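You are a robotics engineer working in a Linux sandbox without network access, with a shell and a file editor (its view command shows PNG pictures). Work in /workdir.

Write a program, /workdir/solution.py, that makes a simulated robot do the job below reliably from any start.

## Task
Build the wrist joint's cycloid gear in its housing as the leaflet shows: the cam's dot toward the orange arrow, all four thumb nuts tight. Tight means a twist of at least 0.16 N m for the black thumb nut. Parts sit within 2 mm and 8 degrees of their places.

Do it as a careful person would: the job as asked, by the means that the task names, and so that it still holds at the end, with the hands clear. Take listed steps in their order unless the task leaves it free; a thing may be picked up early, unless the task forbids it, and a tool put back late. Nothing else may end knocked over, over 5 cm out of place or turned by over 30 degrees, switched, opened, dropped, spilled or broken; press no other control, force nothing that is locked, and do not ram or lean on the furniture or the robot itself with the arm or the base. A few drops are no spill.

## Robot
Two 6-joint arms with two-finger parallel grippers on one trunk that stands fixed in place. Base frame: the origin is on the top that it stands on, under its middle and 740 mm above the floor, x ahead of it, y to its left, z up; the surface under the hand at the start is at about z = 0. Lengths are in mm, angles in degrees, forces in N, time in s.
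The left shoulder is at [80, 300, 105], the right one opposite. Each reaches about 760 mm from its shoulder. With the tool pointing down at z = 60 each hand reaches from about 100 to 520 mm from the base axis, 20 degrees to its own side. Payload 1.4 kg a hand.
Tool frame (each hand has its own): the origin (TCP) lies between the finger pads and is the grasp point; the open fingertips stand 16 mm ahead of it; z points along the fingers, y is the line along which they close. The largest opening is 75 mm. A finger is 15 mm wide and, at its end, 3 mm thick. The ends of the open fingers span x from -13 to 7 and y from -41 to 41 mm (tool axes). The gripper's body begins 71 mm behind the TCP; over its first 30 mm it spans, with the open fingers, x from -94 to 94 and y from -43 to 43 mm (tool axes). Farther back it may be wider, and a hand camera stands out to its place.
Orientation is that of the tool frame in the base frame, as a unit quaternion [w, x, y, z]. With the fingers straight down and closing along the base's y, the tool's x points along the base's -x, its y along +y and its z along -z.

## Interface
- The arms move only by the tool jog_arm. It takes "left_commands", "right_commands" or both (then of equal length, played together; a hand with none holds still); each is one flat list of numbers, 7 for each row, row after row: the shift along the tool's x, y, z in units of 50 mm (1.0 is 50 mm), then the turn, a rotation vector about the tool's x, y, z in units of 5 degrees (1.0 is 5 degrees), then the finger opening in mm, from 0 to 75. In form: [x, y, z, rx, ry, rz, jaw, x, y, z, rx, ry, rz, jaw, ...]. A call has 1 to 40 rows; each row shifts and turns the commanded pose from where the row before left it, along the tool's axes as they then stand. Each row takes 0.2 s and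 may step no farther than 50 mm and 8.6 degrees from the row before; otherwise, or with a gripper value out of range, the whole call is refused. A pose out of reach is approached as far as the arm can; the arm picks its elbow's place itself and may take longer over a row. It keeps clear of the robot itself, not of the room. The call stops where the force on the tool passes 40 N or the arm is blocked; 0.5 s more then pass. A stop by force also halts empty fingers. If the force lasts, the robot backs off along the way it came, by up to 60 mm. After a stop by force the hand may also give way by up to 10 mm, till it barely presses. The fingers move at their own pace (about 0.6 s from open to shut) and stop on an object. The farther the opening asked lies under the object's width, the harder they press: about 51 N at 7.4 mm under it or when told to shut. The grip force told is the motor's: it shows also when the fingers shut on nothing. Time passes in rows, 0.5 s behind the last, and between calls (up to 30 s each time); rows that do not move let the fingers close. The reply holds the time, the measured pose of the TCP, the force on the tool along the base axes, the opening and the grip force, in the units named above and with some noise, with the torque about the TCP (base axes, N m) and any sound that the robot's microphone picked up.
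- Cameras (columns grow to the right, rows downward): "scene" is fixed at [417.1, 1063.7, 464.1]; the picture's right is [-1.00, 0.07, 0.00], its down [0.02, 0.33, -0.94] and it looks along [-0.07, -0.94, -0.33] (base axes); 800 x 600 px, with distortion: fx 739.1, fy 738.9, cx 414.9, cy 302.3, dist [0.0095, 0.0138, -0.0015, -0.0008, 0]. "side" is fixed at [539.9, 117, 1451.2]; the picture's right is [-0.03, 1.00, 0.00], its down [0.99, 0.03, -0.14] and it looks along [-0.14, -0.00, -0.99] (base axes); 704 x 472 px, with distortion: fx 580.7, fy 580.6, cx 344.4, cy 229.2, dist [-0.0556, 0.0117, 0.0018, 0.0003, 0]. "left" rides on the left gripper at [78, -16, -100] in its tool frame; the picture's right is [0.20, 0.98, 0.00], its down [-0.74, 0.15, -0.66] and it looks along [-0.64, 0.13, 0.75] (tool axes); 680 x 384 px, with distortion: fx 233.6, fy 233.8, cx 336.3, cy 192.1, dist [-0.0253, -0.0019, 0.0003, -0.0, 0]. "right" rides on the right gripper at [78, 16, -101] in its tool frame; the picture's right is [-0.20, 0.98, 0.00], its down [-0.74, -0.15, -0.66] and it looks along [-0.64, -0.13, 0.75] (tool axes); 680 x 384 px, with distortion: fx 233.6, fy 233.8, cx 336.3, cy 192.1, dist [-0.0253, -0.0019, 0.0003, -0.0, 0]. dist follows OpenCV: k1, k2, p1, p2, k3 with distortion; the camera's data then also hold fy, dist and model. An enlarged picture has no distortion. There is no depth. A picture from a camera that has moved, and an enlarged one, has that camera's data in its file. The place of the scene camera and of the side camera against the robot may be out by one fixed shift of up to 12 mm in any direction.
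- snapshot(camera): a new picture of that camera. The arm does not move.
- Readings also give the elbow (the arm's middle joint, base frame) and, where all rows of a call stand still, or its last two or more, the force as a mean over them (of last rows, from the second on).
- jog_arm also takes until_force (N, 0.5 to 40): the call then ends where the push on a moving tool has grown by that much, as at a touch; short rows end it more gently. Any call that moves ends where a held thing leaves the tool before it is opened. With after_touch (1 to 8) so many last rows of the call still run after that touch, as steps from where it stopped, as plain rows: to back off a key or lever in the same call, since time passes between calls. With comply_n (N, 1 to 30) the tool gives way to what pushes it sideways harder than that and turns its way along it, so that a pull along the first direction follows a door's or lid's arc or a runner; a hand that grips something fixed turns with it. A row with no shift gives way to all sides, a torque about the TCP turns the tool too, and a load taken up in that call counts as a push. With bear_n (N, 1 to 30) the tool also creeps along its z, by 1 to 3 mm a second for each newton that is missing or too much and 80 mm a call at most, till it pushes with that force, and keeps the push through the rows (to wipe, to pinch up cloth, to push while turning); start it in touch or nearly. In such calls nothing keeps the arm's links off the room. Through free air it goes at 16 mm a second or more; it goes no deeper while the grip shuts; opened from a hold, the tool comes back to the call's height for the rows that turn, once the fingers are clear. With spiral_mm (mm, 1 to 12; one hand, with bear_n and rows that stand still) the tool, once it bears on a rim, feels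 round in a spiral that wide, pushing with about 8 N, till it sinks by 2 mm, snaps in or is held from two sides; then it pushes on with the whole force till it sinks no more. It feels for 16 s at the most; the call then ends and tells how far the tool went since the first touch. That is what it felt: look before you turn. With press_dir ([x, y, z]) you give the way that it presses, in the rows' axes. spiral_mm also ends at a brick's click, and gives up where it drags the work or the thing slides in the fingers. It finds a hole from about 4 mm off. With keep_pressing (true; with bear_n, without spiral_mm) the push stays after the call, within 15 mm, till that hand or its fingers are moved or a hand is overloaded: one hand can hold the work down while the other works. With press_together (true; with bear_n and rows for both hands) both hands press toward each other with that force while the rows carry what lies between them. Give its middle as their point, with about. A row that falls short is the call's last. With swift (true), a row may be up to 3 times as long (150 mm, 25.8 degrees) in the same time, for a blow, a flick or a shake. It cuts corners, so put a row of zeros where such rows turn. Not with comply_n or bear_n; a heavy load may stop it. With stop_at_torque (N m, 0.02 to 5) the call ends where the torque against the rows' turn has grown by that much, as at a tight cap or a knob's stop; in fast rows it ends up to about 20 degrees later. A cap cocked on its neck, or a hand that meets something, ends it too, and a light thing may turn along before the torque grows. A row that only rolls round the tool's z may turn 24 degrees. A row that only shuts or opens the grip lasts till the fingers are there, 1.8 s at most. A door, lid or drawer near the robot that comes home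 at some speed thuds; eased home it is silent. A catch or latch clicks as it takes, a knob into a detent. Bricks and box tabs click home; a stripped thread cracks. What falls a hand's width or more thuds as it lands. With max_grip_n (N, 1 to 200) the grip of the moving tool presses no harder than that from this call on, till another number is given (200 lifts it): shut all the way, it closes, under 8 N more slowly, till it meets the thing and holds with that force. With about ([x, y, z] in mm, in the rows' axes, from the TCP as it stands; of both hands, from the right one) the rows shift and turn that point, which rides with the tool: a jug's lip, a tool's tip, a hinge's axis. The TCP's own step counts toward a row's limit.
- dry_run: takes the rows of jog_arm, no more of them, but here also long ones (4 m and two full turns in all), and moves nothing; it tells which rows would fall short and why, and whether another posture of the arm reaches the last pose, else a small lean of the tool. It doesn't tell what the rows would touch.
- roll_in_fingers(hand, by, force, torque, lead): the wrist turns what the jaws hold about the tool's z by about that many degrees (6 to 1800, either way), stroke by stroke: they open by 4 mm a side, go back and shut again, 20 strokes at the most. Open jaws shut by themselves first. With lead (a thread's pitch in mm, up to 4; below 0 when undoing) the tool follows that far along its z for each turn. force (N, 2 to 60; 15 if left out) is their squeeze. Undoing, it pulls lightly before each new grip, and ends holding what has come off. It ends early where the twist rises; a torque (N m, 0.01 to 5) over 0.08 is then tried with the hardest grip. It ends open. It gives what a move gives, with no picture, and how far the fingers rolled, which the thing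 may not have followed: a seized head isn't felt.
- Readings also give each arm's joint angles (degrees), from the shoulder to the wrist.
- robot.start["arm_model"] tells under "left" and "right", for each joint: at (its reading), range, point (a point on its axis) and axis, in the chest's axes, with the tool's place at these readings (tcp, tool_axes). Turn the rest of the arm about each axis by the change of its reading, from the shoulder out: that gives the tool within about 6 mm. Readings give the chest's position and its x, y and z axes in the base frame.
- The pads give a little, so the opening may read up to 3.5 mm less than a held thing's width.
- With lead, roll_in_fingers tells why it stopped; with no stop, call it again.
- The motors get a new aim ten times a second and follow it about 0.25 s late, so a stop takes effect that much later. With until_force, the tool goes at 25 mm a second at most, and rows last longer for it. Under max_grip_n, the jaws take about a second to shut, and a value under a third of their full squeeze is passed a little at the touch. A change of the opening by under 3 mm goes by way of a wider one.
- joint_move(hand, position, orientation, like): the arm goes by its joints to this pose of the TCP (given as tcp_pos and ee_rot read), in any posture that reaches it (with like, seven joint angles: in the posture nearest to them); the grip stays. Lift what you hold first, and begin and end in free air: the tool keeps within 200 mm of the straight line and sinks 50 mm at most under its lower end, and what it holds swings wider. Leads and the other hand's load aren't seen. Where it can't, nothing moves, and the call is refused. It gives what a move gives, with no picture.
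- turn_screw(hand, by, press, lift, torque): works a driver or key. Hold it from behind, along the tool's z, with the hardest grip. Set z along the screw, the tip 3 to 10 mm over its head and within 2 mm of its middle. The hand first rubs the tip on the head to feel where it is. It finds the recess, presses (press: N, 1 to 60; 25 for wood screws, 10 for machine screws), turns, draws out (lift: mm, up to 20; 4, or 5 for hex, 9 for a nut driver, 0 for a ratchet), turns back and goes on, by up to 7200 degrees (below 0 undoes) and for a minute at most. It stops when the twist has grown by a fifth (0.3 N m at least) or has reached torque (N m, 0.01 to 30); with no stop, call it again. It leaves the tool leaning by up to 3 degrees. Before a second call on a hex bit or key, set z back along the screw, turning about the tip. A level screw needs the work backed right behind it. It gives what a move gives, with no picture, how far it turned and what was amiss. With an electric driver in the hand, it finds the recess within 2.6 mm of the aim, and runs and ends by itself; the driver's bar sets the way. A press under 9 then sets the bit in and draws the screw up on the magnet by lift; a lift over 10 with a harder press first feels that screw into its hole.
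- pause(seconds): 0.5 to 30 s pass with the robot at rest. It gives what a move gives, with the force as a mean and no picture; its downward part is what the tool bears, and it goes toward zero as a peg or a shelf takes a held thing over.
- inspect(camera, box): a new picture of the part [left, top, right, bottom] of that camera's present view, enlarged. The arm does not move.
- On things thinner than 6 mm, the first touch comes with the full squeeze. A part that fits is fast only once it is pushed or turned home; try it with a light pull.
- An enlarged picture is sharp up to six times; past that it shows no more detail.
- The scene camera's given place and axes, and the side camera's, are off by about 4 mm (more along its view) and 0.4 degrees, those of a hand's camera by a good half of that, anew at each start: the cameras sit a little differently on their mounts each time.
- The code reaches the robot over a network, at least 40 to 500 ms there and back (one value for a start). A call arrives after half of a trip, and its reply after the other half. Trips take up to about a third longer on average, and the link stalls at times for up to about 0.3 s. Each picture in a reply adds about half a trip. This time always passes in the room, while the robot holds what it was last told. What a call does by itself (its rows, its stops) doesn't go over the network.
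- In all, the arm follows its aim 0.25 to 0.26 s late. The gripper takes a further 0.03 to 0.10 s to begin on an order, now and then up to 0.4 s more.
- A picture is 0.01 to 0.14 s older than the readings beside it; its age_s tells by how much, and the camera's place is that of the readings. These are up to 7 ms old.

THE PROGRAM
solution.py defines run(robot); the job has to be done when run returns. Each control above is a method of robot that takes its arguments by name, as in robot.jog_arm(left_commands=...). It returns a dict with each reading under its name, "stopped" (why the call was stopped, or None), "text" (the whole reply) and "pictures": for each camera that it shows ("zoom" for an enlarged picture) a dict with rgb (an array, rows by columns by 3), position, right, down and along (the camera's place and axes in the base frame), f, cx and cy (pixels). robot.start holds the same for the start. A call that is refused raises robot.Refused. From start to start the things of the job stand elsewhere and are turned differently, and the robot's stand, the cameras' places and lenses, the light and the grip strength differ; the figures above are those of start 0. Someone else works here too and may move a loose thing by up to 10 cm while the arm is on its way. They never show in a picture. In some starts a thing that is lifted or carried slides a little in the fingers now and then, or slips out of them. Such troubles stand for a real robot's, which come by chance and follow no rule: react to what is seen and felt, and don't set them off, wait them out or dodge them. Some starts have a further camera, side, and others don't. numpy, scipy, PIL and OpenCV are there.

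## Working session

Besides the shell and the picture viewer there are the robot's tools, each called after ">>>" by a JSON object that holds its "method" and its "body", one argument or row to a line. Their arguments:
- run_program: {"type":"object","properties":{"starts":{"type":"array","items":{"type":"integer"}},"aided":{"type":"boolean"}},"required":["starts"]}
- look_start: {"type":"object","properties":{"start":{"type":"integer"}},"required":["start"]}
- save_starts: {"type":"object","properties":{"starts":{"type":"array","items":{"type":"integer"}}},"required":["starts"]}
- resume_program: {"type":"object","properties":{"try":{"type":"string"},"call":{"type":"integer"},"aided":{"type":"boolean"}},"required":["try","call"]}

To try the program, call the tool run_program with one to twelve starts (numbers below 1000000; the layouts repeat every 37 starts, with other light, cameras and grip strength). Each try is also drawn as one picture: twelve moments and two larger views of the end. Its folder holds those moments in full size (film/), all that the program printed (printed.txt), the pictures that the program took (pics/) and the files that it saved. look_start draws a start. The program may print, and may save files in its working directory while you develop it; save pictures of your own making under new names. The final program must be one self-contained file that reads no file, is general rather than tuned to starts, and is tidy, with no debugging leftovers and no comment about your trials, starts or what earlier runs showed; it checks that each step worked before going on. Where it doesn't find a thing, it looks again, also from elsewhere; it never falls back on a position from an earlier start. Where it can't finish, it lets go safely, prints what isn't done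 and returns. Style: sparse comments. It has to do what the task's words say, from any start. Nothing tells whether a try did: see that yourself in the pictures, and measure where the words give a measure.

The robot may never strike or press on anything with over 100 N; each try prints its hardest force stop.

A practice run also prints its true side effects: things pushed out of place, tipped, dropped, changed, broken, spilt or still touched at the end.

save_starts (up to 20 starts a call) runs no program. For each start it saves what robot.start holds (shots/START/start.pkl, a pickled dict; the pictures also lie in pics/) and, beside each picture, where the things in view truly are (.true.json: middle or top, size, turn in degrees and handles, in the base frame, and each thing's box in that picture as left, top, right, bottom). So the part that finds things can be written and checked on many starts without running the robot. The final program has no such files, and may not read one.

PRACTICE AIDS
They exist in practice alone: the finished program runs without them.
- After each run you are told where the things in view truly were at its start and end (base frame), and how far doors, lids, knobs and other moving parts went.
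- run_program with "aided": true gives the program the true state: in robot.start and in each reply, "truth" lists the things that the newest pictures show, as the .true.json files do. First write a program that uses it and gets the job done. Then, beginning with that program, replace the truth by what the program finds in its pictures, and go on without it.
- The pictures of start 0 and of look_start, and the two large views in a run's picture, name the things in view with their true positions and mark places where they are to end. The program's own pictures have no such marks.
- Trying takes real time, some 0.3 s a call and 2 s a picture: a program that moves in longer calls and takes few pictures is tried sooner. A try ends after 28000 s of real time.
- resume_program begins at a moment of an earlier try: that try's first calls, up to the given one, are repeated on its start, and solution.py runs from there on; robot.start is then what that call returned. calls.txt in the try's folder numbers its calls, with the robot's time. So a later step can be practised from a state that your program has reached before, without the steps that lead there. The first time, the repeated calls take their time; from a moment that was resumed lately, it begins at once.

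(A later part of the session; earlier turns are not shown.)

>>> {"method": "run_program", "body": {
  "starts": [1001,1002,1003,1004,1005,1006,1007,1008,1009,1010,1011,1012]
}}

```text
start 1001: the program ran to its end; ended at 2062 s after 1539 calls; force stops 0; side effects: none; picture: runs/035_start1001/film.png
truly, at the start (base frame, mm): eccentric cam middle [294.0, -69.0, 9.0], turned 171.0 degrees; bronze roller middle [322.0, -10.0, 8.0], turned -15.0 degrees; bronze roller middle [260.0, 78.0, 8.0], turned 89.0 degrees; bronze roller middle [388.0, 123.0, 8.0], turned -177.0 degrees; bronze roller middle [423.0, -203.0, 8.0], turned 105.0 degrees; bronze roller middle [401.0, -11.0, 8.0], turned -49.0 degrees; bronze roller middle [234.0, -109.0, 8.0], turned -25.0 degrees; bronze roller middle [386.0, 73.0, 8.0], turned 143.0 degrees; bronze roller middle [358.0, -111.0, 8.0], turned -125.0 degrees; cycloid disc middle [58.0, -128.0, 12.0], turned -4.0 degrees; output flange middle [165.0, -184.0, 20.0], turned 4.0 degrees; ball bearing middle [524.0, -463.0, 5.0], turned 157.0 degrees; gear cover middle [274.0, -397.0, 11.0], turned -156.0 degrees; black thumb nut middle [145.0, -436.0, 8.0], turned -133.0 degrees; black thumb nut middle [401.0, -376.0, 8.0], turned 166.0 degrees; black thumb nut middle [422.0, -468.0, 8.0], turned 53.0 degrees
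truly, at the end (base frame, mm): eccentric cam middle [315.0, -212.0, 65.0], turned -89.0 degrees; bronze roller middle [341.0, -184.0, 64.0], turned -35.0 degrees; bronze roller middle [279.0, -210.0, 64.0], turned 60.0 degrees; bronze roller middle [290.0, -235.0, 64.0], turned 174.0 degrees; bronze roller middle [340.0, -235.0, 64.0], turned 95.0 degrees; bronze roller middle [315.0, -174.0, 64.0], turned -78.0 degrees; bronze roller middle [351.0, -210.0, 64.0], turned -46.0 degrees; bronze roller middle [290.0, -185.0, 64.0], turned 123.0 degrees; bronze roller middle [315.0, -246.0, 64.0], turned -125.0 degrees; cycloid disc middle [314.0, -213.0, 68.0], turned 13.0 degrees; output flange middle [315.0, -210.0, 94.0], turned 13.0 degrees; ball bearing middle [315.0, -210.0, 90.0], turned -163.0 degrees; gear cover middle [315.0, -210.0, 97.0], turned -90.0 degrees; black thumb nut middle [265.0, -160.0, 101.0], turned -59.0 degrees; black thumb nut middle [365.0, -260.0, 101.0], turned 146.0 degrees; black thumb nut middle [365.0, -160.0, 101.0], turned 47.0 degrees
The gear is built.

start 1002: the program ran to its end; ended at 1647 s after 1315 calls; force stops 0; side effects: none; picture: runs/035_start1002/film.png
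truly, at the start (base frame, mm): eccentric cam middle [452.0, 96.0, 9.0], turned -161.0 degrees; bronze roller middle [231.0, 170.0, 8.0], turned -156.0 degrees; bronze roller middle [594.0, 291.0, 8.0], turned 161.0 degrees; bronze roller middle [253.0, 221.0, 8.0], turned 52.0 degrees; bronze roller middle [282.0, 190.0, 8.0], turned 78.0 degrees; bronze roller middle [433.0, 304.0, 8.0], turned -58.0 degrees; bronze roller middle [484.0, 186.0, 8.0], turned -15.0 degrees; bronze roller middle [548.0, 339.0, 8.0], turned -172.0 degrees; bronze roller middle [525.0, 142.0, 8.0], turned -66.0 degrees; cycloid disc middle [334.0, 320.0, 12.0], turned -7.0 degrees; output flange middle [194.0, -96.0, 20.0], turned 61.0 degrees; ball bearing middle [115.0, 33.0, 5.0], turned 34.0 degrees; gear cover middle [286.0, -10.0, 11.0], turned -133.0 degrees; black thumb nut middle [241.0, 118.0, 8.0], turned 150.0 degrees; black thumb nut middle [208.0, -191.0, 8.0], turned 129.0 degrees; black thumb nut middle [6.0, 79.0, 8.0], turned 125.0 degrees
truly, at the end (base frame, mm): eccentric cam middle [355.0, 122.0, 65.0], turned -134.0 degrees; bronze roller middle [357.0, 88.0, 64.0], turned -151.0 degrees; bronze roller middle [321.0, 124.0, 64.0], turned 145.0 degrees; bronze roller middle [393.0, 124.0, 64.0], turned 77.0 degrees; bronze roller middle [332.0, 98.0, 64.0], turned 73.0 degrees; bronze roller middle [357.0, 160.0, 64.0], turned -83.0 degrees; bronze roller middle [383.0, 98.0, 64.0], turned -20.0 degrees; bronze roller middle [331.0, 149.0, 64.0], turned 133.0 degrees; bronze roller middle [382.0, 149.0, 64.0], turned -90.0 degrees; cycloid disc middle [354.0, 122.0, 68.0], turned 19.0 degrees; output flange middle [357.0, 124.0, 94.0], turned 122.0 degrees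; ball bearing middle [357.0, 124.0, 90.0], turned 79.0 degrees; gear cover middle [357.0, 124.0, 97.0], turned -45.0 degrees; black thumb nut middle [357.0, 53.0, 101.0], turned -136.0 degrees; black thumb nut middle [428.0, 124.0, 101.0], turned 137.0 degrees; black thumb nut middle [286.0, 124.0, 101.0], turned 135.0 degrees
The gear is built.

start 1003: the program ran to its end; ended at 1925 s after 1254 calls; force stops 0; side effects: none; picture: runs/035_start1003/film.png
truly, at the start (base frame, mm): eccentric cam middle [378.0, 38.0, 9.0], turned -45.0 degrees; bronze roller middle [433.0, -280.0, 8.0], turned 155.0 degrees; bronze roller middle [454.0, 69.0, 8.0], turned -98.0 degrees; bronze roller middle [273.0, -306.0, 8.0], turned -94.0 degrees; bronze roller middle [539.0, 95.0, 8.0], turned 77.0 degrees; bronze roller middle [379.0, 94.0, 8.0], turned -126.0 degrees; bronze roller middle [136.0, 18.0, 8.0], turned -71.0 degrees; bronze roller middle [346.0, -1.0, 8.0], turned 82.0 degrees; bronze roller middle [408.0, -105.0, 8.0], turned 102.0 degrees; cycloid disc middle [187.0, 162.0, 12.0], turned -136.0 degrees; output flange middle [186.0, -221.0, 20.0], turned -88.0 degrees; ball bearing middle [160.0, -500.0, 5.0], turned 38.0 degrees; gear cover middle [379.0, -382.0, 11.0], turned -83.0 degrees; black thumb nut middle [255.0, -430.0, 8.0], turned 14.0 degrees; black thumb nut middle [350.0, -630.0, 8.0], turned 102.0 degrees; black thumb nut middle [612.0, -485.0, 8.0], turned -160.0 degrees
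truly, at the end (base frame, mm): eccentric cam middle [315.0, -212.0, 65.0], turned -91.0 degrees; bronze roller middle [341.0, -235.0, 64.0], turned 115.0 degrees; bronze roller middle [290.0, -185.0, 64.0], turned -107.0 degrees; bronze roller middle [315.0, -246.0, 64.0], turned -15.0 degrees; bronze roller middle [279.0, -210.0, 64.0], turned 58.0 degrees; bronze roller middle [315.0, -174.0, 64.0], turned -126.0 degrees; bronze roller middle [341.0, -184.0, 64.0], turned -111.0 degrees; bronze roller middle [351.0, -210.0, 64.0], turned 52.0 degrees; bronze roller middle [290.0, -236.0, 64.0], turned -55.0 degrees; cycloid disc middle [316.0, -213.0, 68.0], turned 167.0 degrees; output flange middle [315.0, -210.0, 94.0], turned -90.0 degrees; ball bearing middle [315.0, -210.0, 90.0], turned 127.0 degrees; gear cover middle [316.0, -210.0, 97.0], turned 0.0 degrees; black thumb nut middle [265.0, -160.0, 101.0], turned 50.0 degrees; black thumb nut middle [365.0, -160.0, 101.0], turned 149.0 degrees; black thumb nut middle [265.0, -260.0, 101.0], turned 173.0 degrees
Mishap: the right arm was stopped: stopped in row 7 (right hand): the held thing left the tool; the commanded pose is now the measured one.
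Mishap: no free way for the right arm.
Mishap: no free way for the right arm.
Mishap: no free way for the right arm.
Mishap: no free way for the right arm.
Mishap: no free way for the right arm.
Mishap: no free way for the right arm.
The gear is built.

start 1004: the program ran to its end; ended at 1790 s after 1404 calls; force stops 0; side effects: none; picture: runs/035_start1004/film.png
truly, at the start (base frame, mm): eccentric cam middle [272.0, 3.0, 9.0], turned -170.0 degrees; bronze roller middle [350.0, 254.0, 8.0], turned -145.0 degrees; bronze roller middle [404.0, 246.0, 8.0], turned -23.0 degrees; bronze roller middle [261.0, 48.0, 8.0], turned 79.0 degrees; bronze roller middle [410.0, 351.0, 8.0], turned 5.0 degrees; bronze roller middle [440.0, 141.0, 8.0], turned 126.0 degrees; bronze roller middle [201.0, 430.0, 8.0], turned -152.0 degrees; bronze roller middle [463.0, 186.0, 8.0], turned -23.0 degrees; bronze roller middle [228.0, 244.0, 8.0], turned -156.0 degrees; cycloid disc middle [158.0, 137.0, 12.0], turned 116.0 degrees; output flange middle [235.0, 358.0, 20.0], turned -117.0 degrees; ball bearing middle [379.0, -24.0, 5.0], turned -111.0 degrees; gear cover middle [411.0, -176.0, 11.0], turned 2.0 degrees; black thumb nut middle [264.0, 122.0, 8.0], turned 35.0 degrees; black thumb nut middle [449.0, -1.0, 8.0], turned -61.0 degrees; black thumb nut middle [289.0, -65.0, 8.0], turned 105.0 degrees
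truly, at the end (base frame, mm): eccentric cam middle [365.0, 138.0, 65.0], turned -90.0 degrees; bronze roller middle [340.0, 165.0, 64.0], turned -28.0 degrees; bronze roller middle [401.0, 140.0, 64.0], turned 110.0 degrees; bronze roller middle [365.0, 176.0, 64.0], turned -25.0 degrees; bronze roller middle [365.0, 104.0, 64.0], turned -52.0 degrees; bronze roller middle [391.0, 165.0, 64.0], turned 153.0 degrees; cycloid disc middle [366.0, 137.0, 68.0], turned 116.0 degrees; output flange middle [365.0, 140.0, 94.0], turned 167.0 degrees; ball bearing middle [365.0, 140.0, 90.0], turned -91.0 degrees; gear cover middle [365.0, 140.0, 97.0], turned 0.0 degrees; black thumb nut middle [415.0, 90.0, 101.0], turned -17.0 degrees; black thumb nut middle [315.0, 190.0, 101.0], turned -80.0 degrees; black thumb nut middle [415.0, 190.0, 101.0], turned 118.0 degrees; black thumb nut middle [315.0, 90.0, 101.0], turned -22.0 degrees
The gear is built.

start 1005: the program ran to its end; ended at 1764 s after 1443 calls; force stops 0; side effects: none; picture: runs/035_start1005/film.png
truly, at the start (base frame, mm): eccentric cam middle [608.0, 352.0, 9.0], turned 40.0 degrees; bronze roller middle [264.0, 134.0, 8.0], turned 16.0 degrees; bronze roller middle [460.0, 69.0, 8.0], turned 151.0 degrees; bronze roller middle [544.0, 149.0, 8.0], turned -145.0 degrees; bronze roller middle [533.0, 478.0, 8.0], turned -173.0 degrees; bronze roller middle [354.0, 345.0, 8.0], turned 45.0 degrees; bronze roller middle [283.0, 192.0, 8.0], turned 176.0 degrees; bronze roller middle [553.0, 342.0, 8.0], turned -30.0 degrees; bronze roller middle [506.0, 294.0, 8.0], turned 34.0 degrees; cycloid disc middle [689.0, 179.0, 12.0], turned 44.0 degrees; output flange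 middle [117.0, 131.0, 20.0], turned -50.0 degrees; ball bearing middle [281.0, -268.0, 5.0], turned 63.0 degrees; gear cover middle [270.0, -43.0, 11.0], turned -147.0 degrees; black thumb nut middle [170.0, -121.0, 8.0], turned 149.0 degrees; black thumb nut middle [111.0, -176.0, 8.0], turned 81.0 degrees; black thumb nut middle [220.0, 109.0, 8.0], turned -113.0 degrees
truly, at the end (base frame, mm): eccentric cam middle [355.0, 122.0, 65.0], turned -136.0 degrees; bronze roller middle [332.0, 98.0, 64.0], turned 9.0 degrees; bronze roller middle [393.0, 124.0, 64.0], turned -116.0 degrees; bronze roller middle [383.0, 98.0, 64.0], turned -150.0 degrees; bronze roller middle [321.0, 124.0, 64.0], turned 119.0 degrees; bronze roller middle [357.0, 88.0, 64.0], turned -179.0 degrees; bronze roller middle [332.0, 149.0, 64.0], turned -56.0 degrees; cycloid disc middle [355.0, 121.0, 68.0], turned 71.0 degrees; output flange middle [357.0, 124.0, 94.0], turned -32.0 degrees; ball bearing middle [357.0, 124.0, 90.0], turned 118.0 degrees; gear cover middle [357.0, 125.0, 97.0], turned -135.0 degrees; black thumb nut middle [357.0, 194.0, 101.0], turned -171.0 degrees; black thumb nut middle [286.0, 124.0, 101.0], turned 137.0 degrees; black thumb nut middle [357.0, 53.0, 101.0], turned -118.0 degrees; black thumb nut middle [428.0, 124.0, 101.0], turned -162.0 degrees; leaflet middle [531.0, -56.0, 133.0], turned -134.0 degrees
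The gear is built.

start 1006: the program ran to its end; ended at 1853 s after 1356 calls; force stops 0; side effects: none; picture: runs/035_start1006/film.png
truly, at the start (base frame, mm): eccentric cam middle [501.0, -117.0, 9.0], turned -44.0 degrees; bronze roller middle [239.0, -84.0, 8.0], turned -95.0 degrees; bronze roller middle [196.0, -154.0, 8.0], turned -82.0 degrees; bronze roller middle [164.0, 76.0, 8.0], turned -83.0 degrees; bronze roller middle [307.0, -26.0, 8.0], turned -81.0 degrees; bronze roller middle [229.0, 231.0, 8.0], turned 169.0 degrees; bronze roller middle [289.0, 56.0, 8.0], turned -152.0 degrees; bronze roller middle [223.0, 58.0, 8.0], turned 137.0 degrees; bronze roller middle [180.0, -207.0, 8.0], turned 164.0 degrees; cycloid disc middle [73.0, -80.0, 12.0], turned 99.0 degrees; output flange middle [292.0, -223.0, 20.0], turned 34.0 degrees; ball bearing middle [451.0, -66.0, 5.0], turned -71.0 degrees; gear cover middle [535.0, -292.0, 11.0], turned -39.0 degrees; black thumb nut middle [437.0, -472.0, 8.0], turned -86.0 degrees; black thumb nut middle [602.0, -405.0, 8.0], turned -66.0 degrees; black thumb nut middle [667.0, -375.0, 8.0], turned -50.0 degrees
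truly, at the end (base frame, mm): eccentric cam middle [373.0, -140.0, 65.0], turned -48.0 degrees; bronze roller middle [408.0, -138.0, 64.0], turned -139.0 degrees; bronze roller middle [397.0, -112.0, 64.0], turned -97.0 degrees; bronze roller middle [346.0, -163.0, 64.0], turned -140.0 degrees; bronze roller middle [397.0, -164.0, 64.0], turned -107.0 degrees; bronze roller middle [371.0, -174.0, 64.0], turned 115.0 degrees; bronze roller middle [346.0, -112.0, 64.0], turned -178.0 degrees; bronze roller middle [335.0, -138.0, 64.0], turned 103.0 degrees; bronze roller middle [371.0, -102.0, 64.0], turned 159.0 degrees; cycloid disc middle [372.0, -140.0, 68.0], turned 7.0 degrees; output flange middle [371.0, -138.0, 94.0], turned 58.0 degrees; ball bearing middle [371.0, -138.0, 90.0], turned -76.0 degrees; gear cover middle [371.0, -137.0, 97.0], turned -45.0 degrees; black thumb nut middle [442.0, -138.0, 101.0], turned -79.0 degrees; black thumb nut middle [301.0, -138.0, 101.0], turned -46.0 degrees; black thumb nut middle [371.0, -209.0, 101.0], turned 70.0 degrees
The gear is built.

start 1007: the program ran to its end; ended at 4590 s after 4696 calls; force stops 1, the hardest at 40 N; side effects: none; picture: runs/035_start1007/film.png
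truly, at the start (base frame, mm): eccentric cam middle [386.0, 10.0, 9.0], turned -77.0 degrees; bronze roller middle [482.0, 108.0, 8.0], turned 11.0 degrees; bronze roller middle [562.0, 225.0, 8.0], turned -44.0 degrees; bronze roller middle [685.0, 179.0, 8.0], turned 31.0 degrees; bronze roller middle [477.0, 297.0, 8.0], turned 157.0 degrees; bronze roller middle [281.0, 175.0, 8.0], turned 159.0 degrees; bronze roller middle [465.0, 231.0, 8.0], turned -117.0 degrees; bronze roller middle [519.0, 162.0, 8.0], turned 30.0 degrees; bronze roller middle [566.0, 164.0, 8.0], turned -145.0 degrees; cycloid disc middle [281.0, 272.0, 12.0], turned 48.0 degrees; output flange middle [130.0, 162.0, 20.0], turned -69.0 degrees; ball bearing middle [293.0, -259.0, 5.0], turned -130.0 degrees; gear cover middle [242.0, -65.0, 11.0], turned -119.0 degrees; black thumb nut middle [163.0, -169.0, 8.0], turned 2.0 degrees; black thumb nut middle [71.0, 68.0, 8.0], turned -61.0 degrees; black thumb nut middle [49.0, -71.0, 8.0], turned -10.0 degrees
truly, at the end (base frame, mm): eccentric cam middle [355.0, 122.0, 65.0], turned -138.0 degrees; bronze roller middle [357.0, 87.0, 64.0], turned 24.0 degrees; bronze roller middle [332.0, 149.0, 64.0], turned -89.0 degrees; bronze roller middle [321.0, 124.0, 64.0], turned 33.0 degrees; bronze roller middle [368.0, 156.0, 64.0], turned 133.0 degrees; bronze roller middle [332.0, 98.0, 64.0], turned 134.0 degrees; bronze roller middle [382.0, 98.0, 64.0], turned -136.0 degrees; bronze roller middle [393.0, 123.0, 64.0], turned 127.0 degrees; bronze roller middle [393.0, 146.0, 64.0], turned -152.0 degrees; cycloid disc middle [355.0, 123.0, 68.0], turned -32.0 degrees; output flange middle [357.0, 124.0, 94.0], turned -33.0 degrees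; ball bearing middle [357.0, 124.0, 90.0], turned -85.0 degrees; gear cover middle [358.0, 124.0, 97.0], turned -45.0 degrees; black thumb nut middle [371.0, 189.0, 105.0], turned -127.0 degrees; black thumb nut middle [357.0, 53.0, 101.0], turned -48.0 degrees; black thumb nut middle [428.0, 124.0, 101.0], turned 85.0 degrees
Mishap: the left arm was stopped: stopped in row 1 (left hand): the force on the tool passed its limit at 40 N (the readings are from after the stop); the commanded pose is now the measured one.
Mishap: the left arm was stopped: stopped in row 8 (left hand): the held thing left the tool; the commanded pose is now the measured one.
Mishap: a thumb nut does not show on its stud.
Mishap: a thumb nut is not gripped.
Mishap: a thumb nut does not show on its stud.
Mishap: a thumb nut does not show on its stud.
Mishap: a thumb nut does not show on its stud.
Mishap: a thumb nut does not show on its stud.
Mishap: a thumb nut does not show on its stud.
Mishap: a thumb nut does not show on its stud.
Mishap: the left arm cannot reach the seat.
Mishap: a thumb nut does not show on its stud.
Giving up: it did not work in several tries.
Not done: 1 x thumb nut not set in, 2 x thumb nut not tight.

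start 1008: the program ran to its end; ended at 2303 s after 1565 calls; force stops 0; side effects: none; picture: runs/035_start1008/film.png
truly, at the start (base frame, mm): eccentric cam middle [90.0, 170.0, 9.0], turned 171.0 degrees; bronze roller middle [257.0, -49.0, 8.0], turned -24.0 degrees; bronze roller middle [174.0, 70.0, 8.0], turned 135.0 degrees; bronze roller middle [184.0, 16.0, 8.0], turned 130.0 degrees; bronze roller middle [129.0, 209.0, 8.0], turned -47.0 degrees; bronze roller middle [379.0, -237.0, 8.0], turned 80.0 degrees; bronze roller middle [126.0, 26.0, 8.0], turned -67.0 degrees; bronze roller middle [399.0, 298.0, 8.0], turned 26.0 degrees; bronze roller middle [278.0, 111.0, 8.0], turned 136.0 degrees; cycloid disc middle [310.0, 38.0, 12.0], turned -154.0 degrees; output flange middle [737.0, -177.0, 20.0], turned -88.0 degrees; ball bearing middle [455.0, -257.0, 5.0], turned 63.0 degrees; gear cover middle [536.0, -156.0, 11.0], turned -39.0 degrees; black thumb nut middle [284.0, -143.0, 8.0], turned 49.0 degrees; black thumb nut middle [622.0, -244.0, 8.0], turned 19.0 degrees; black thumb nut middle [475.0, -34.0, 8.0], turned 68.0 degrees
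truly, at the end (base frame, mm): eccentric cam middle [373.0, -69.0, 65.0], turned -43.0 degrees; bronze roller middle [397.0, -93.0, 64.0], turned -119.0 degrees; bronze roller middle [346.0, -41.0, 64.0], turned 105.0 degrees; bronze roller middle [397.0, -42.0, 64.0], turned 106.0 degrees; bronze roller middle [372.0, -103.0, 64.0], turned -141.0 degrees; bronze roller middle [408.0, -67.0, 64.0], turned 127.0 degrees; bronze roller middle [335.0, -67.0, 64.0], turned -102.0 degrees; bronze roller middle [346.0, -93.0, 64.0], turned 1.0 degrees; bronze roller middle [371.0, -31.0, 64.0], turned 80.0 degrees; cycloid disc middle [375.0, -69.0, 68.0], turned 161.0 degrees; output flange middle [371.0, -67.0, 94.0], turned -45.0 degrees; ball bearing middle [371.0, -67.0, 90.0], turned 89.0 degrees; gear cover middle [371.0, -67.0, 97.0], turned -45.0 degrees; black thumb nut middle [442.0, -67.0, 101.0], turned 92.0 degrees; black thumb nut middle [371.0, 4.0, 101.0], turned 21.0 degrees; black thumb nut middle [301.0, -67.0, 101.0], turned 42.0 degrees
Mishap: the right arm was stopped: out of reach.
The gear is built.

start 1009: the program ran to its end; ended at 2389 s after 1771 calls; force stops 0; side effects: none; picture: runs/035_start1009/film.png
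truly, at the start (base frame, mm): eccentric cam middle [517.0, 393.0, 9.0], turned -48.0 degrees; bronze roller middle [613.0, 246.0, 8.0], turned 121.0 degrees; bronze roller middle [549.0, 246.0, 8.0], turned -93.0 degrees; bronze roller middle [555.0, 115.0, 8.0], turned 33.0 degrees; bronze roller middle [253.0, 237.0, 8.0], turned 142.0 degrees; bronze roller middle [562.0, 161.0, 8.0], turned 41.0 degrees; bronze roller middle [489.0, 81.0, 8.0], turned -123.0 degrees; bronze roller middle [280.0, 315.0, 8.0], turned 18.0 degrees; bronze roller middle [485.0, 311.0, 8.0], turned -159.0 degrees; cycloid disc middle [694.0, 116.0, 12.0], turned -134.0 degrees; output flange middle [37.0, -105.0, 20.0], turned 32.0 degrees; ball bearing middle [380.0, 179.0, 5.0], turned 57.0 degrees; gear cover middle [222.0, -140.0, 11.0], turned -146.0 degrees; black thumb nut middle [213.0, 122.0, 8.0], turned 116.0 degrees; black thumb nut middle [292.0, -297.0, 8.0], turned -52.0 degrees; black thumb nut middle [159.0, 10.0, 8.0], turned -129.0 degrees
truly, at the end (base frame, mm): eccentric cam middle [356.0, 51.0, 65.0], turned -134.0 degrees; bronze roller middle [321.0, 53.0, 64.0], turned 13.0 degrees; bronze roller middle [383.0, 79.0, 64.0], turned -117.0 degrees; bronze roller middle [357.0, 17.0, 64.0], turned 8.0 degrees; bronze roller middle [383.0, 27.0, 64.0], turned 97.0 degrees; bronze roller middle [393.0, 53.0, 64.0], turned 27.0 degrees; bronze roller middle [332.0, 27.0, 64.0], turned -180.0 degrees; bronze roller middle [357.0, 89.0, 64.0], turned -18.0 degrees; bronze roller middle [331.0, 79.0, 64.0], turned 144.0 degrees; cycloid disc middle [357.0, 51.0, 68.0], turned 174.0 degrees; output flange middle [357.0, 53.0, 94.0], turned -32.0 degrees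; ball bearing middle [358.0, 53.0, 90.0], turned 62.0 degrees; gear cover middle [358.0, 53.0, 97.0], turned -45.0 degrees; black thumb nut middle [357.0, 124.0, 101.0], turned 102.0 degrees; black thumb nut middle [286.0, 53.0, 101.0], turned -38.0 degrees; black thumb nut middle [428.0, 53.0, 101.0], turned -135.0 degrees
The gear is built.

start 1010: the program ran to its end; ended at 1766 s after 1435 calls; force stops 0; side effects: none; picture: runs/035_start1010/film.png
truly, at the start (base frame, mm): eccentric cam middle [534.0, 68.0, 9.0], turned 137.0 degrees; bronze roller middle [620.0, 199.0, 8.0], turned 177.0 degrees; bronze roller middle [277.0, 209.0, 8.0], turned -171.0 degrees; bronze roller middle [403.0, 284.0, 8.0], turned -76.0 degrees; bronze roller middle [718.0, 298.0, 8.0], turned 78.0 degrees; bronze roller middle [493.0, 306.0, 8.0], turned 167.0 degrees; bronze roller middle [418.0, 390.0, 8.0], turned 175.0 degrees; bronze roller middle [479.0, 50.0, 8.0], turned 87.0 degrees; bronze roller middle [605.0, 238.0, 8.0], turned -29.0 degrees; cycloid disc middle [514.0, 240.0, 12.0], turned 150.0 degrees; output flange middle [98.0, -62.0, 20.0], turned 132.0 degrees; ball bearing middle [226.0, -250.0, 5.0], turned -56.0 degrees; gear cover middle [309.0, -47.0, 11.0], turned -138.0 degrees; black thumb nut middle [166.0, 137.0, 8.0], turned -37.0 degrees; black thumb nut middle [200.0, 228.0, 8.0], turned -78.0 degrees; black thumb nut middle [265.0, 61.0, 8.0], turned 146.0 degrees
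truly, at the end (base frame, mm): eccentric cam middle [391.0, 87.0, 65.0], turned -135.0 degrees; bronze roller middle [418.0, 114.0, 64.0], turned 164.0 degrees; bronze roller middle [367.0, 63.0, 64.0], turned 174.0 degrees; bronze roller middle [418.0, 63.0, 64.0], turned -100.0 degrees; bronze roller middle [357.0, 88.0, 64.0], turned 41.0 degrees; bronze roller middle [429.0, 88.0, 64.0], turned 152.0 degrees; bronze roller middle [367.0, 114.0, 64.0], turned 150.0 degrees; bronze roller middle [393.0, 52.0, 64.0], turned 111.0 degrees; bronze roller middle [393.0, 124.0, 64.0], turned -33.0 degrees; cycloid disc middle [392.0, 87.0, 68.0], turned 174.0 degrees; output flange middle [393.0, 88.0, 94.0], turned 122.0 degrees; ball bearing middle [393.0, 88.0, 90.0], turned -21.0 degrees; gear cover middle [393.0, 88.0, 97.0], turned -135.0 degrees; black thumb nut middle [392.0, 159.0, 101.0], turned -32.0 degrees; black thumb nut middle [463.0, 88.0, 101.0], turned -68.0 degrees; black thumb nut middle [392.0, 18.0, 101.0], turned 129.0 degrees
The gear is built.

start 1011: the program ran to its end; ended at 2088 s after 1628 calls; force stops 0; side effects: none; picture: runs/035_start1011/film.png
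truly, at the start (base frame, mm): eccentric cam middle [179.0, -95.0, 9.0], turned -31.0 degrees; bronze roller middle [276.0, 101.0, 8.0], turned -139.0 degrees; bronze roller middle [215.0, 66.0, 8.0], turned 42.0 degrees; bronze roller middle [186.0, 4.0, 8.0], turned -67.0 degrees; bronze roller middle [213.0, 167.0, 8.0], turned -17.0 degrees; bronze roller middle [49.0, 160.0, 8.0], turned -105.0 degrees; bronze roller middle [357.0, 255.0, 8.0], turned 63.0 degrees; bronze roller middle [198.0, 290.0, 8.0], turned 28.0 degrees; bronze roller middle [380.0, 80.0, 8.0], turned 70.0 degrees; cycloid disc middle [273.0, 10.0, 12.0], turned -11.0 degrees; output flange middle [643.0, -318.0, 20.0], turned -123.0 degrees; ball bearing middle [488.0, -60.0, 5.0], turned 164.0 degrees; gear cover middle [531.0, -175.0, 11.0], turned -54.0 degrees; black thumb nut middle [255.0, -74.0, 8.0], turned -120.0 degrees; black thumb nut middle [362.0, -205.0, 8.0], turned 145.0 degrees; black thumb nut middle [371.0, -335.0, 8.0], turned -37.0 degrees
truly, at the end (base frame, mm): eccentric cam middle [373.0, -69.0, 65.0], turned -44.0 degrees; bronze roller middle [407.0, -67.0, 64.0], turned -175.0 degrees; bronze roller middle [371.0, -31.0, 64.0], turned -3.0 degrees; bronze roller middle [397.0, -42.0, 64.0], turned -102.0 degrees; bronze roller middle [346.0, -42.0, 64.0], turned -40.0 degrees; bronze roller middle [346.0, -92.0, 64.0], turned -170.0 degrees; bronze roller middle [335.0, -67.0, 64.0], turned -2.0 degrees; bronze roller middle [372.0, -103.0, 64.0], turned -76.0 degrees; bronze roller middle [397.0, -92.0, 64.0], turned 54.0 degrees; cycloid disc middle [372.0, -68.0, 68.0], turned -45.0 degrees; output flange middle [372.0, -67.0, 94.0], turned -96.0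 degrees; ball bearing middle [372.0, -67.0, 90.0], turned 148.0 degrees; gear cover middle [372.0, -67.0, 97.0], turned -45.0 degrees; black thumb nut middle [442.0, -67.0, 101.0], turned -140.0 degrees; black thumb nut middle [301.0, -67.0, 101.0], turned 151.0 degrees; black thumb nut middle [371.0, 4.0, 101.0], turned -33.0 degrees
Mishap: the right arm was stopped: stopped in row 12 (right hand): the held thing left the tool; the commanded pose is now the measured one.
Mishap: the right arm cannot reach there.
The gear is built.

start 1012: the program ran to its end; ended at 2174 s after 1355 calls; force stops 0; side effects: none; picture: runs/035_start1012/film.png
truly, at the start (base frame, mm): eccentric cam middle [236.0, 176.0, 9.0], turned -56.0 degrees; bronze roller middle [460.0, 320.0, 8.0], turned 48.0 degrees; bronze roller middle [223.0, 246.0, 8.0], turned -45.0 degrees; bronze roller middle [367.0, 316.0, 8.0], turned -1.0 degrees; bronze roller middle [439.0, 293.0, 8.0], turned -164.0 degrees; bronze roller middle [559.0, 258.0, 8.0], turned -52.0 degrees; bronze roller middle [587.0, 233.0, 8.0], turned -23.0 degrees; bronze roller middle [460.0, 243.0, 8.0], turned 120.0 degrees; bronze roller middle [391.0, 241.0, 8.0], turned -80.0 degrees; cycloid disc middle [371.0, 440.0, 12.0], turned -137.0 degrees; output flange middle [194.0, 119.0, 20.0], turned 67.0 degrees; ball bearing middle [181.0, -257.0, 5.0], turned -125.0 degrees; gear cover middle [283.0, -49.0, 11.0], turned -132.0 degrees; black thumb nut middle [259.0, 81.0, 8.0], turned -76.0 degrees; black thumb nut middle [224.0, -210.0, 8.0], turned -166.0 degrees; black thumb nut middle [86.0, -2.0, 8.0], turned -73.0 degrees
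truly, at the end (base frame, mm): eccentric cam middle [355.0, 122.0, 65.0], turned -135.0 degrees; bronze roller middle [357.0, 160.0, 64.0], turned 20.0 degrees; bronze roller middle [383.0, 98.0, 64.0], turned -80.0 degrees; bronze roller middle [383.0, 149.0, 64.0], turned -47.0 degrees; bronze roller middle [393.0, 124.0, 64.0], turned -169.0 degrees; bronze roller middle [332.0, 149.0, 64.0], turned -68.0 degrees; bronze roller middle [321.0, 124.0, 64.0], turned -29.0 degrees; bronze roller middle [357.0, 88.0, 64.0], turned 106.0 degrees; bronze roller middle [332.0, 99.0, 64.0], turned -114.0 degrees; cycloid disc middle [356.0, 123.0, 68.0], turned -135.0 degrees; output flange middle [357.0, 123.0, 94.0], turned 71.0 degrees; ball bearing middle [357.0, 123.0, 90.0], turned -79.0 degrees; gear cover middle [357.0, 123.0, 97.0], turned -45.0 degrees; black thumb nut middle [357.0, 53.0, 101.0], turned 1.0 degrees; black thumb nut middle [428.0, 124.0, 101.0], turned -156.0 degrees; black thumb nut middle [357.0, 194.0, 101.0], turned -84.0 degrees
The gear is built.
```

```bash
cd /workdir && cp -r mod /tmp/mod_v35 && cp solution.py /tmp/solution_v35_final.py && wc -l solution.py mod/*.py && ls runs/035_start1007 && python3 /tmp/ends.py 035
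```

```text
  2392 solution.py
    97 mod/10_geometry.py
    21 mod/15_dev.py
   258 mod/20_vision.py
   182 mod/30_things.py
   121 mod/40_body.py
   250 mod/45_arm.py
    87 mod/50_sight.py
   141 mod/60_room.py
   440 mod/70_eyes.py
   208 mod/75_plan.py
   276 mod/80_hands.py
   231 mod/85_fitting.py
   151 mod/90_job.py
  4855 total
calls.txt
film
film.png
pics
printed.txt
solution.py
```

```bash
cd /workdir && cat mod/85_fitting.py
```

```text
# ---------------------------------------------------------------- setting parts in

# Where to aim beside the seat while a part sticks: toward the camera and across, in units of its leeway.
AIMS = [(0, 0), (0, 0), (1, 0), (-1, 0), (0, 1), (0, -1), (1.8, 0), (-1.8, 0), (1, 1), (-1, -1), (1, -1), (-1, 1)]
TIGHT = 0.2
STROKE_STEP = 8 * DEG
NUT_OPENING = NUT.width + 16


class Fitter(Handler):
    def press_home(self, arm, seated, level):
        """Lowers the held part with a light push; tells how far it stays up."""
        lag = arm.aimed() - arm.q
        while True:
            depth = max(level - 12, -4.5)
            path = arm.joints(seated @ shift(z=[(level + depth) / 2, depth]) @ inv(arm.hold)) + lag
            if np.isnan(path).any():
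                raise Trouble(f"the {arm.name} arm cannot reach the seat")
            arm.move(path, 6)
            log("    push", depth, step_of(inv(seated) @ arm.held_pose()) / [DEG, DEG, DEG, 1, 1, 1], arm.force)  #dev
            before, level = level, (inv(seated) @ arm.held_pose())[2, 3]
            if before - level < 2 or (level < 1.8 and depth < -4):
                return level

    def set_in(self, arm, seat):
        """Lines the held part up over its seat by eye and pushes it home; False if it is badly held for that."""
        kind, room = arm.load.kind, self.room
        folds, rise = kind.folds or 36, hover_height(kind, seat)
        places = kind.seats[seat] @ spin(2, np.arange(folds) * 2 * np.pi / folds)
        costs = self.seat_effort(arm, room.housing @ places @ inv(arm.hold), kind.width + 5, rise)
        if not np.isfinite(costs.min()):
            return False
        place = places[costs.argmin()]
        gate = kind.mouth + 2.5 - place[2, 3]
        hover = shift(z=rise) @ room.housing @ place @ inv(arm.hold)
        self.go(arm, self.vantage(arm, hover, apply(room.housing, HOUSING.samples[::3, :3]), [], 0.35))
        log("set", kind.name, seat, arm.name, "q", arm.q / DEG, "cost", costs.min(), "aside", (arm.tool() - hover)[:3, 3])  #dev
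        self.study_hold(arm)
        housing = first_seen = self.look_at_housing(arm, room.housing)
        if norm((arm.tool() - hover)[:2, 3]) > 15:
            self.go(arm, arm.joints(hover), 8.0)
        toward = inv(room.housing @ place) @ arm.camera()
        toward = spin(2, np.arctan2(toward[1, 3], toward[0, 3]))
        for aim in AIMS:
            aside = shift(*apply(toward, [1.1 * aim[0], 1.1 * aim[1], 0]))
            for look in range(5):
                miss = step_of(inv(housing @ place @ aside) @ arm.held_pose())
                log("  miss", miss / [DEG, DEG, DEG, 1, 1, 1], "lag", (arm.aimed() - arm.q) / DEG)  #dev
                if miss[5] < gate + 3 and norm(miss[3:5]) + abs(miss[2]) * kind.radius * bool(kind.folds) < 0.7 + 0.2 * look:
                    break
                goal = housing @ place @ aside @ shift(z=gate + 6 * (miss[5] > gate + 16)) @ inv(arm.hold)
                if np.isnan(arm.joints(goal)).any():
                    return False
                if miss[5] > gate + 10:
                    arm.nudge(shift(z=3) @ goal)
                arm.settle(goal, 0.6, arm.hold[:3, 3])
                self.study_hold(arm)
                housing = self.look_at_housing(arm, first_seen, 0.35 if kind is COVER else 0.7)
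            level = self.press_home(arm, housing @ place @ aside, gate)
            if level < 2.8 and norm((inv(housing @ place) @ arm.held_pose())[:2, 3]) < 3.3:
                log("SEATED", kind.name, AIMS.index(aim), apply(inv(toward), (inv(housing @ place) @ arm.held_pose())[:3, 3]))  #dev
                self.release(arm, seat, housing, place)
                return True
            log("STUCK", kind.name, aim, apply(inv(toward), (inv(housing @ place) @ arm.held_pose())[:3, 3]))  #dev
            arm.nudge(housing @ place @ shift(z=gate + 4) @ inv(arm.hold))
            self.study_hold(arm)
            housing = self.look_at_housing(arm, first_seen, 0.35 if kind is COVER else 0.7)
        return False

    def release(self, arm, seat, housing, place):
        """Lets go of a part in its seat, and looks whether it stays there as it should."""
        thing, kind, room = arm.load, arm.load.kind, self.room
        tool = housing @ place @ inv(arm.hold)
        self.let_go(arm, room.housing @ place, 7)
        thing.seat = seat
        arm.steer(shift(z=min(hover_height(kind, seat), 20)) @ tool)
        arm.steer(shift(z=max(hover_height(kind, seat), 35)) @ tool)
        if kind is COVER:
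            miss = inv(housing) @ self.look_at_housing(arm, housing, 2.0)
        else:
            miss = self.misfit(arm, thing, self.look_at_housing(arm, housing))
        log("SITS", kind.name, None if miss is None else step_of(miss) / [DEG, DEG, DEG, 1, 1, 1])  #dev
        if miss is None:
            self.lose(thing)
        elif norm(miss[:3, 3]) > 2.3 or tilt_of(miss) > 4 * DEG:
            thing.seat, thing.pose = None, thing.pose @ miss

    def misfit(self, arm, thing, housing):
        """How a built-in part stands against its pose on the map; None if it does not show."""
        kind, seen = thing.kind, housing @ inv(self.room.housing)
        others = [(HOUSING, housing)] + [(t.kind.shape, seen @ t.pose) for t in self.room.built() if t is not thing]
        expected = seen @ thing.pose
        picture = arm.zoom(cage(expected @ shift(z=-5), kind.radius + 4, kind.height + 14))
        guesses = [(0, expected @ shift(z=z)) for z in (0, -2, 2, 4, 7, 11, 15)]
        fit = best_fit(picture, kind.shape, guesses, [0.02, 0.02, 0.1, 0.6, 0.6, 5], 1.2, others, expected)
        log("  misfit", kind.name, fit.quality, fit.count, show("sits", picture, (kind.shape, fit.pose, others)))  #dev
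        return inv(expected) @ fit.pose if fit.quality > 0.55 else None

    # ---- parts that fell on the housing

    def search_gear(self, kind):
        """Looks over the housing from several sides for a missing part."""
        room, spent = self.room, []
        for _ in range(3):
            arm = self.take_outlook(cage(room.housing @ shift(z=20), 55, 30), [f[:2] for f in room.fixtures()], spent)
            spent.append(arm.camera()[:3, 3])
            self.notice(arm)
            if kind not in self.missing():
                return
            housing = self.look_at_housing(arm, room.housing)
            pose = self.find_on_gear(arm, kind, housing)
            if pose is not None:
                thing = Thing(kind, room.housing @ inv(housing) @ pose)
                room.things.append(thing)
                return self.take_as_seated(thing)

    def find_on_gear(self, arm, kind, housing):
        room, seen = self.room, housing @ inv(self.room.housing)
        parts = [(t.kind, seen @ t.pose) for t in room.things if norm(t.middle() - housing[:3, 3]) < 170]
        others = [(HOUSING, housing)] + [(other.shape, pose) for other, pose in parts]
        picture = arm.zoom(cage(housing, 130 if kind is COVER else 88, 65))
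        eye = picture.place[:3, 3]
        if kind is COVER:
            fit = max((fit_fallen(picture, kind, apply(housing, z * UP), 75, []) for z in (35, 62)), key=merit)
            log("  fallen", kind.name, fit.quality, fit.count, show("fallen", picture, (kind.shape, fit.pose)))  #dev
            return fit.pose if fit.quality > 0.65 else None
        mask = colours(picture, arm.tone)[kind.colour]
        v, u = np.nonzero(mask)
        spots = picture.on_level(np.c_[u, v], housing[2, 3] + 1) if len(u) else np.zeros((0, 3))
        over = solid(boxes=[([-70, -70, 0], [70, 70, 60])]).hides(apply(inv(housing), spots), apply(inv(housing), eye))
        mask[v, u] = over & unhidden(picture, spots, [(o.shape, pose) for o, pose in parts if o.colour == kind.colour])
        pixel = norm(eye - housing[:3, 3]) / picture.f
        mask = cv2.morphologyEx(mask.astype("u1"), cv2.MORPH_OPEN, np.ones((int(1.5 / pixel) + 1,) * 2, "u1"))
        mask = cv2.morphologyEx(mask, cv2.MORPH_CLOSE, np.ones((int(kind.radius / 2 / pixel) + 1,) * 2, "u1"))
        for centre, _, _ in sorted(patches(mask, 0.3 * (kind.radius / pixel) ** 2), key=lambda patch: -patch[1])[:3]:
            ray = np.vstack([picture.on_level([centre], housing[2, 3] + z) for z in range(75, -20, -2)])
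            gaps = np.min([distance_to(shape, apply(inv(pose), ray)) for shape, pose in others], 0)
            middle = ray[(gaps < min(kind.radius, kind.height / 2)).argmax() or -1]
            close = arm.zoom(cage(shift(*middle - 12 * UP), 1.7 * kind.radius + 8, 24))
            fit = fit_fallen(close, kind, middle, 5 + kind.radius / 2, [])
            fit = refine([close], kind.shape, fit.pose, [0.1, 0.1, 0.1, 4, 4, 4], 1.0, others)
            log("  fallen", kind.name, fit.quality, fit.count, apply(inv(housing), kind.middle(fit.pose)), tilt_of(fit.pose) / DEG, apply(inv(housing), middle), show("fallen", close, (kind.shape, fit.pose, others)))  #dev
            apart = [norm(kind.middle(fit.pose) - kind.middle(pose)) for other, pose in parts if other is kind]
            if min(apart, default=np.inf) > kind.radius and fit.quality > 0.7 and well_seen(close, kind, fit):
                return fit.pose
        return None

    def take_as_seated(self, thing):
        """Counts a part as built in if it has dropped into a free seat."""
        kind, room = thing.kind, self.room
        for seat in set(range(len(kind.seats))) - {t.seat for t in room.built(kind)}:
            place = room.housing @ kind.seats[seat]
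            pose = turned_like(thing.pose, place, kind)
            miss = step_of(inv(place) @ pose)
            if norm(miss[3:5]) < 2 and abs(miss[5]) < 3 and norm(miss[:3]) < 6 * DEG:
                thing.seat, thing.pose = seat, place

    # ---- the thumb nuts

    def widest_stroke(self, thing):
        """The arm and the row of grasps, in clockwise order, that turn a nut farthest in one go."""
        turns, best = -STROKE_STEP * np.arange(90), (0.0, None, None)
        for arm, pitch in product(self.arms, (4, 11, 18, 26, 34)):
            options = grasp(NUT.tips[0], pitch * DEG, turns)
            q = arm.joints(np.array([thing.pose @ shift(z=z) @ options for z in (0, -9, 25)]), 4 * DEG)
            fine = ~np.isnan(q).any((0, 2))
            if fine.any():
                fine[fine] = self.room.clearance(arm, q[0, fine], NUT_OPENING, enough=4) > 2
            first = 0
            for k in range(len(turns)):
                if not fine[k] or (k > first and abs(q[0, k] - q[0, k - 1]).max() > 3 * STROKE_STEP):
                    first = k + 1
                    continue
                score = (k - first) * (1 - 0.005 * abs(pitch - 11)) * (1 - norm(arm.foot - thing.middle()) / 2000)
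                best = max(best, (score, arm, options[first:k + 1]), key=lambda option: option[0])
        if best[0] < 2:
            raise Trouble("a thumb nut cannot be turned")
        return best[1:]

    def tighten(self, thing):
        """Runs a nut down its stud, stroke by stroke, till it bears on the cover and takes the twist."""
        room, (arm, options) = self.room, self.widest_stroke(thing)
        log("tighten", thing.seat, arm.name, len(options))  #dev
        arm.jaw, housing = NUT_OPENING, room.housing
        self.go(arm, arm.joints(shift(z=25) @ thing.pose @ options[0]))
        twisted = False
        for _ in range(int(14 * 2 * np.pi / STROKE_STEP / len(options))):
            housing = self.look_at_housing(arm, housing)
            miss = self.misfit(arm, thing, housing)
            if miss is None:
                if thing.pose[2, 3] > PLATE_HEIGHT + NUT_SEAT + NUT_TRAVEL - 0.5:
                    self.lose(thing)
                raise Trouble("a thumb nut does not show on its stud")
            thing.pose = thing.pose @ shift(z=miss[2, 3])
            level = thing.pose[2, 3] - PLATE_HEIGHT - NUT_SEAT
            log("NUT", level, miss[:2, 3], twisted)  #dev
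            pose = housing @ inv(room.housing) @ thing.pose
            if twisted and level < 1.8:
                thing.tight = True
                arm.steer(shift(z=35) @ arm.tool())
                return
            arm.steer(pose @ options[0])
            arm.settle(pose @ options[0], 1.0)
            arm.grip(NUT.width - 8)
            done, twisted = self.stroke(arm, pose, options, level)
            arm.grip(NUT_OPENING)
            back = arm.joints(pose @ shift(z=1) @ options[done::-1])
            arm.play(back[~np.isnan(back[:, 0])])
            arm.trim_aim()
        raise Trouble("a thumb nut does not come tight")

    def stroke(self, arm, pose, options, level):
        """Turns the gripped nut, slowly where it may meet the cover; tells how far, and whether it came tight."""
        path = arm.joints(pose @ shift(z=-3) @ options)
        if np.isnan(path).any() or not arm.holds():
            raise Trouble("a thumb nut is not gripped")
        free = int((level - 1.5) / THREAD_PITCH * 2 * np.pi / STROKE_STEP)
        done, twists = 0, [0.0]
        while done < len(path) - 1:
            last = min(max(free, done + (1 if twists[-1] > TIGHT / 2 else 2)), len(path) - 1)
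            arm.play(path[done + (done > 0):last + 1])
            done = last
            log("    turn", done, arm.torque, arm.width, (inv(pose @ options[done]) @ arm.tool())[:3, 3], (arm.aimed() - arm.q) / DEG)  #dev
            if done < free and arm.torque[2] < 0.3:
                arm.drags.append(arm.torque[2])
            twists.append(arm.torque[2] - np.median(arm.drags[-9:]))
            if min(twists[-2:]) > TIGHT:
                return done, True
        return done, False
```

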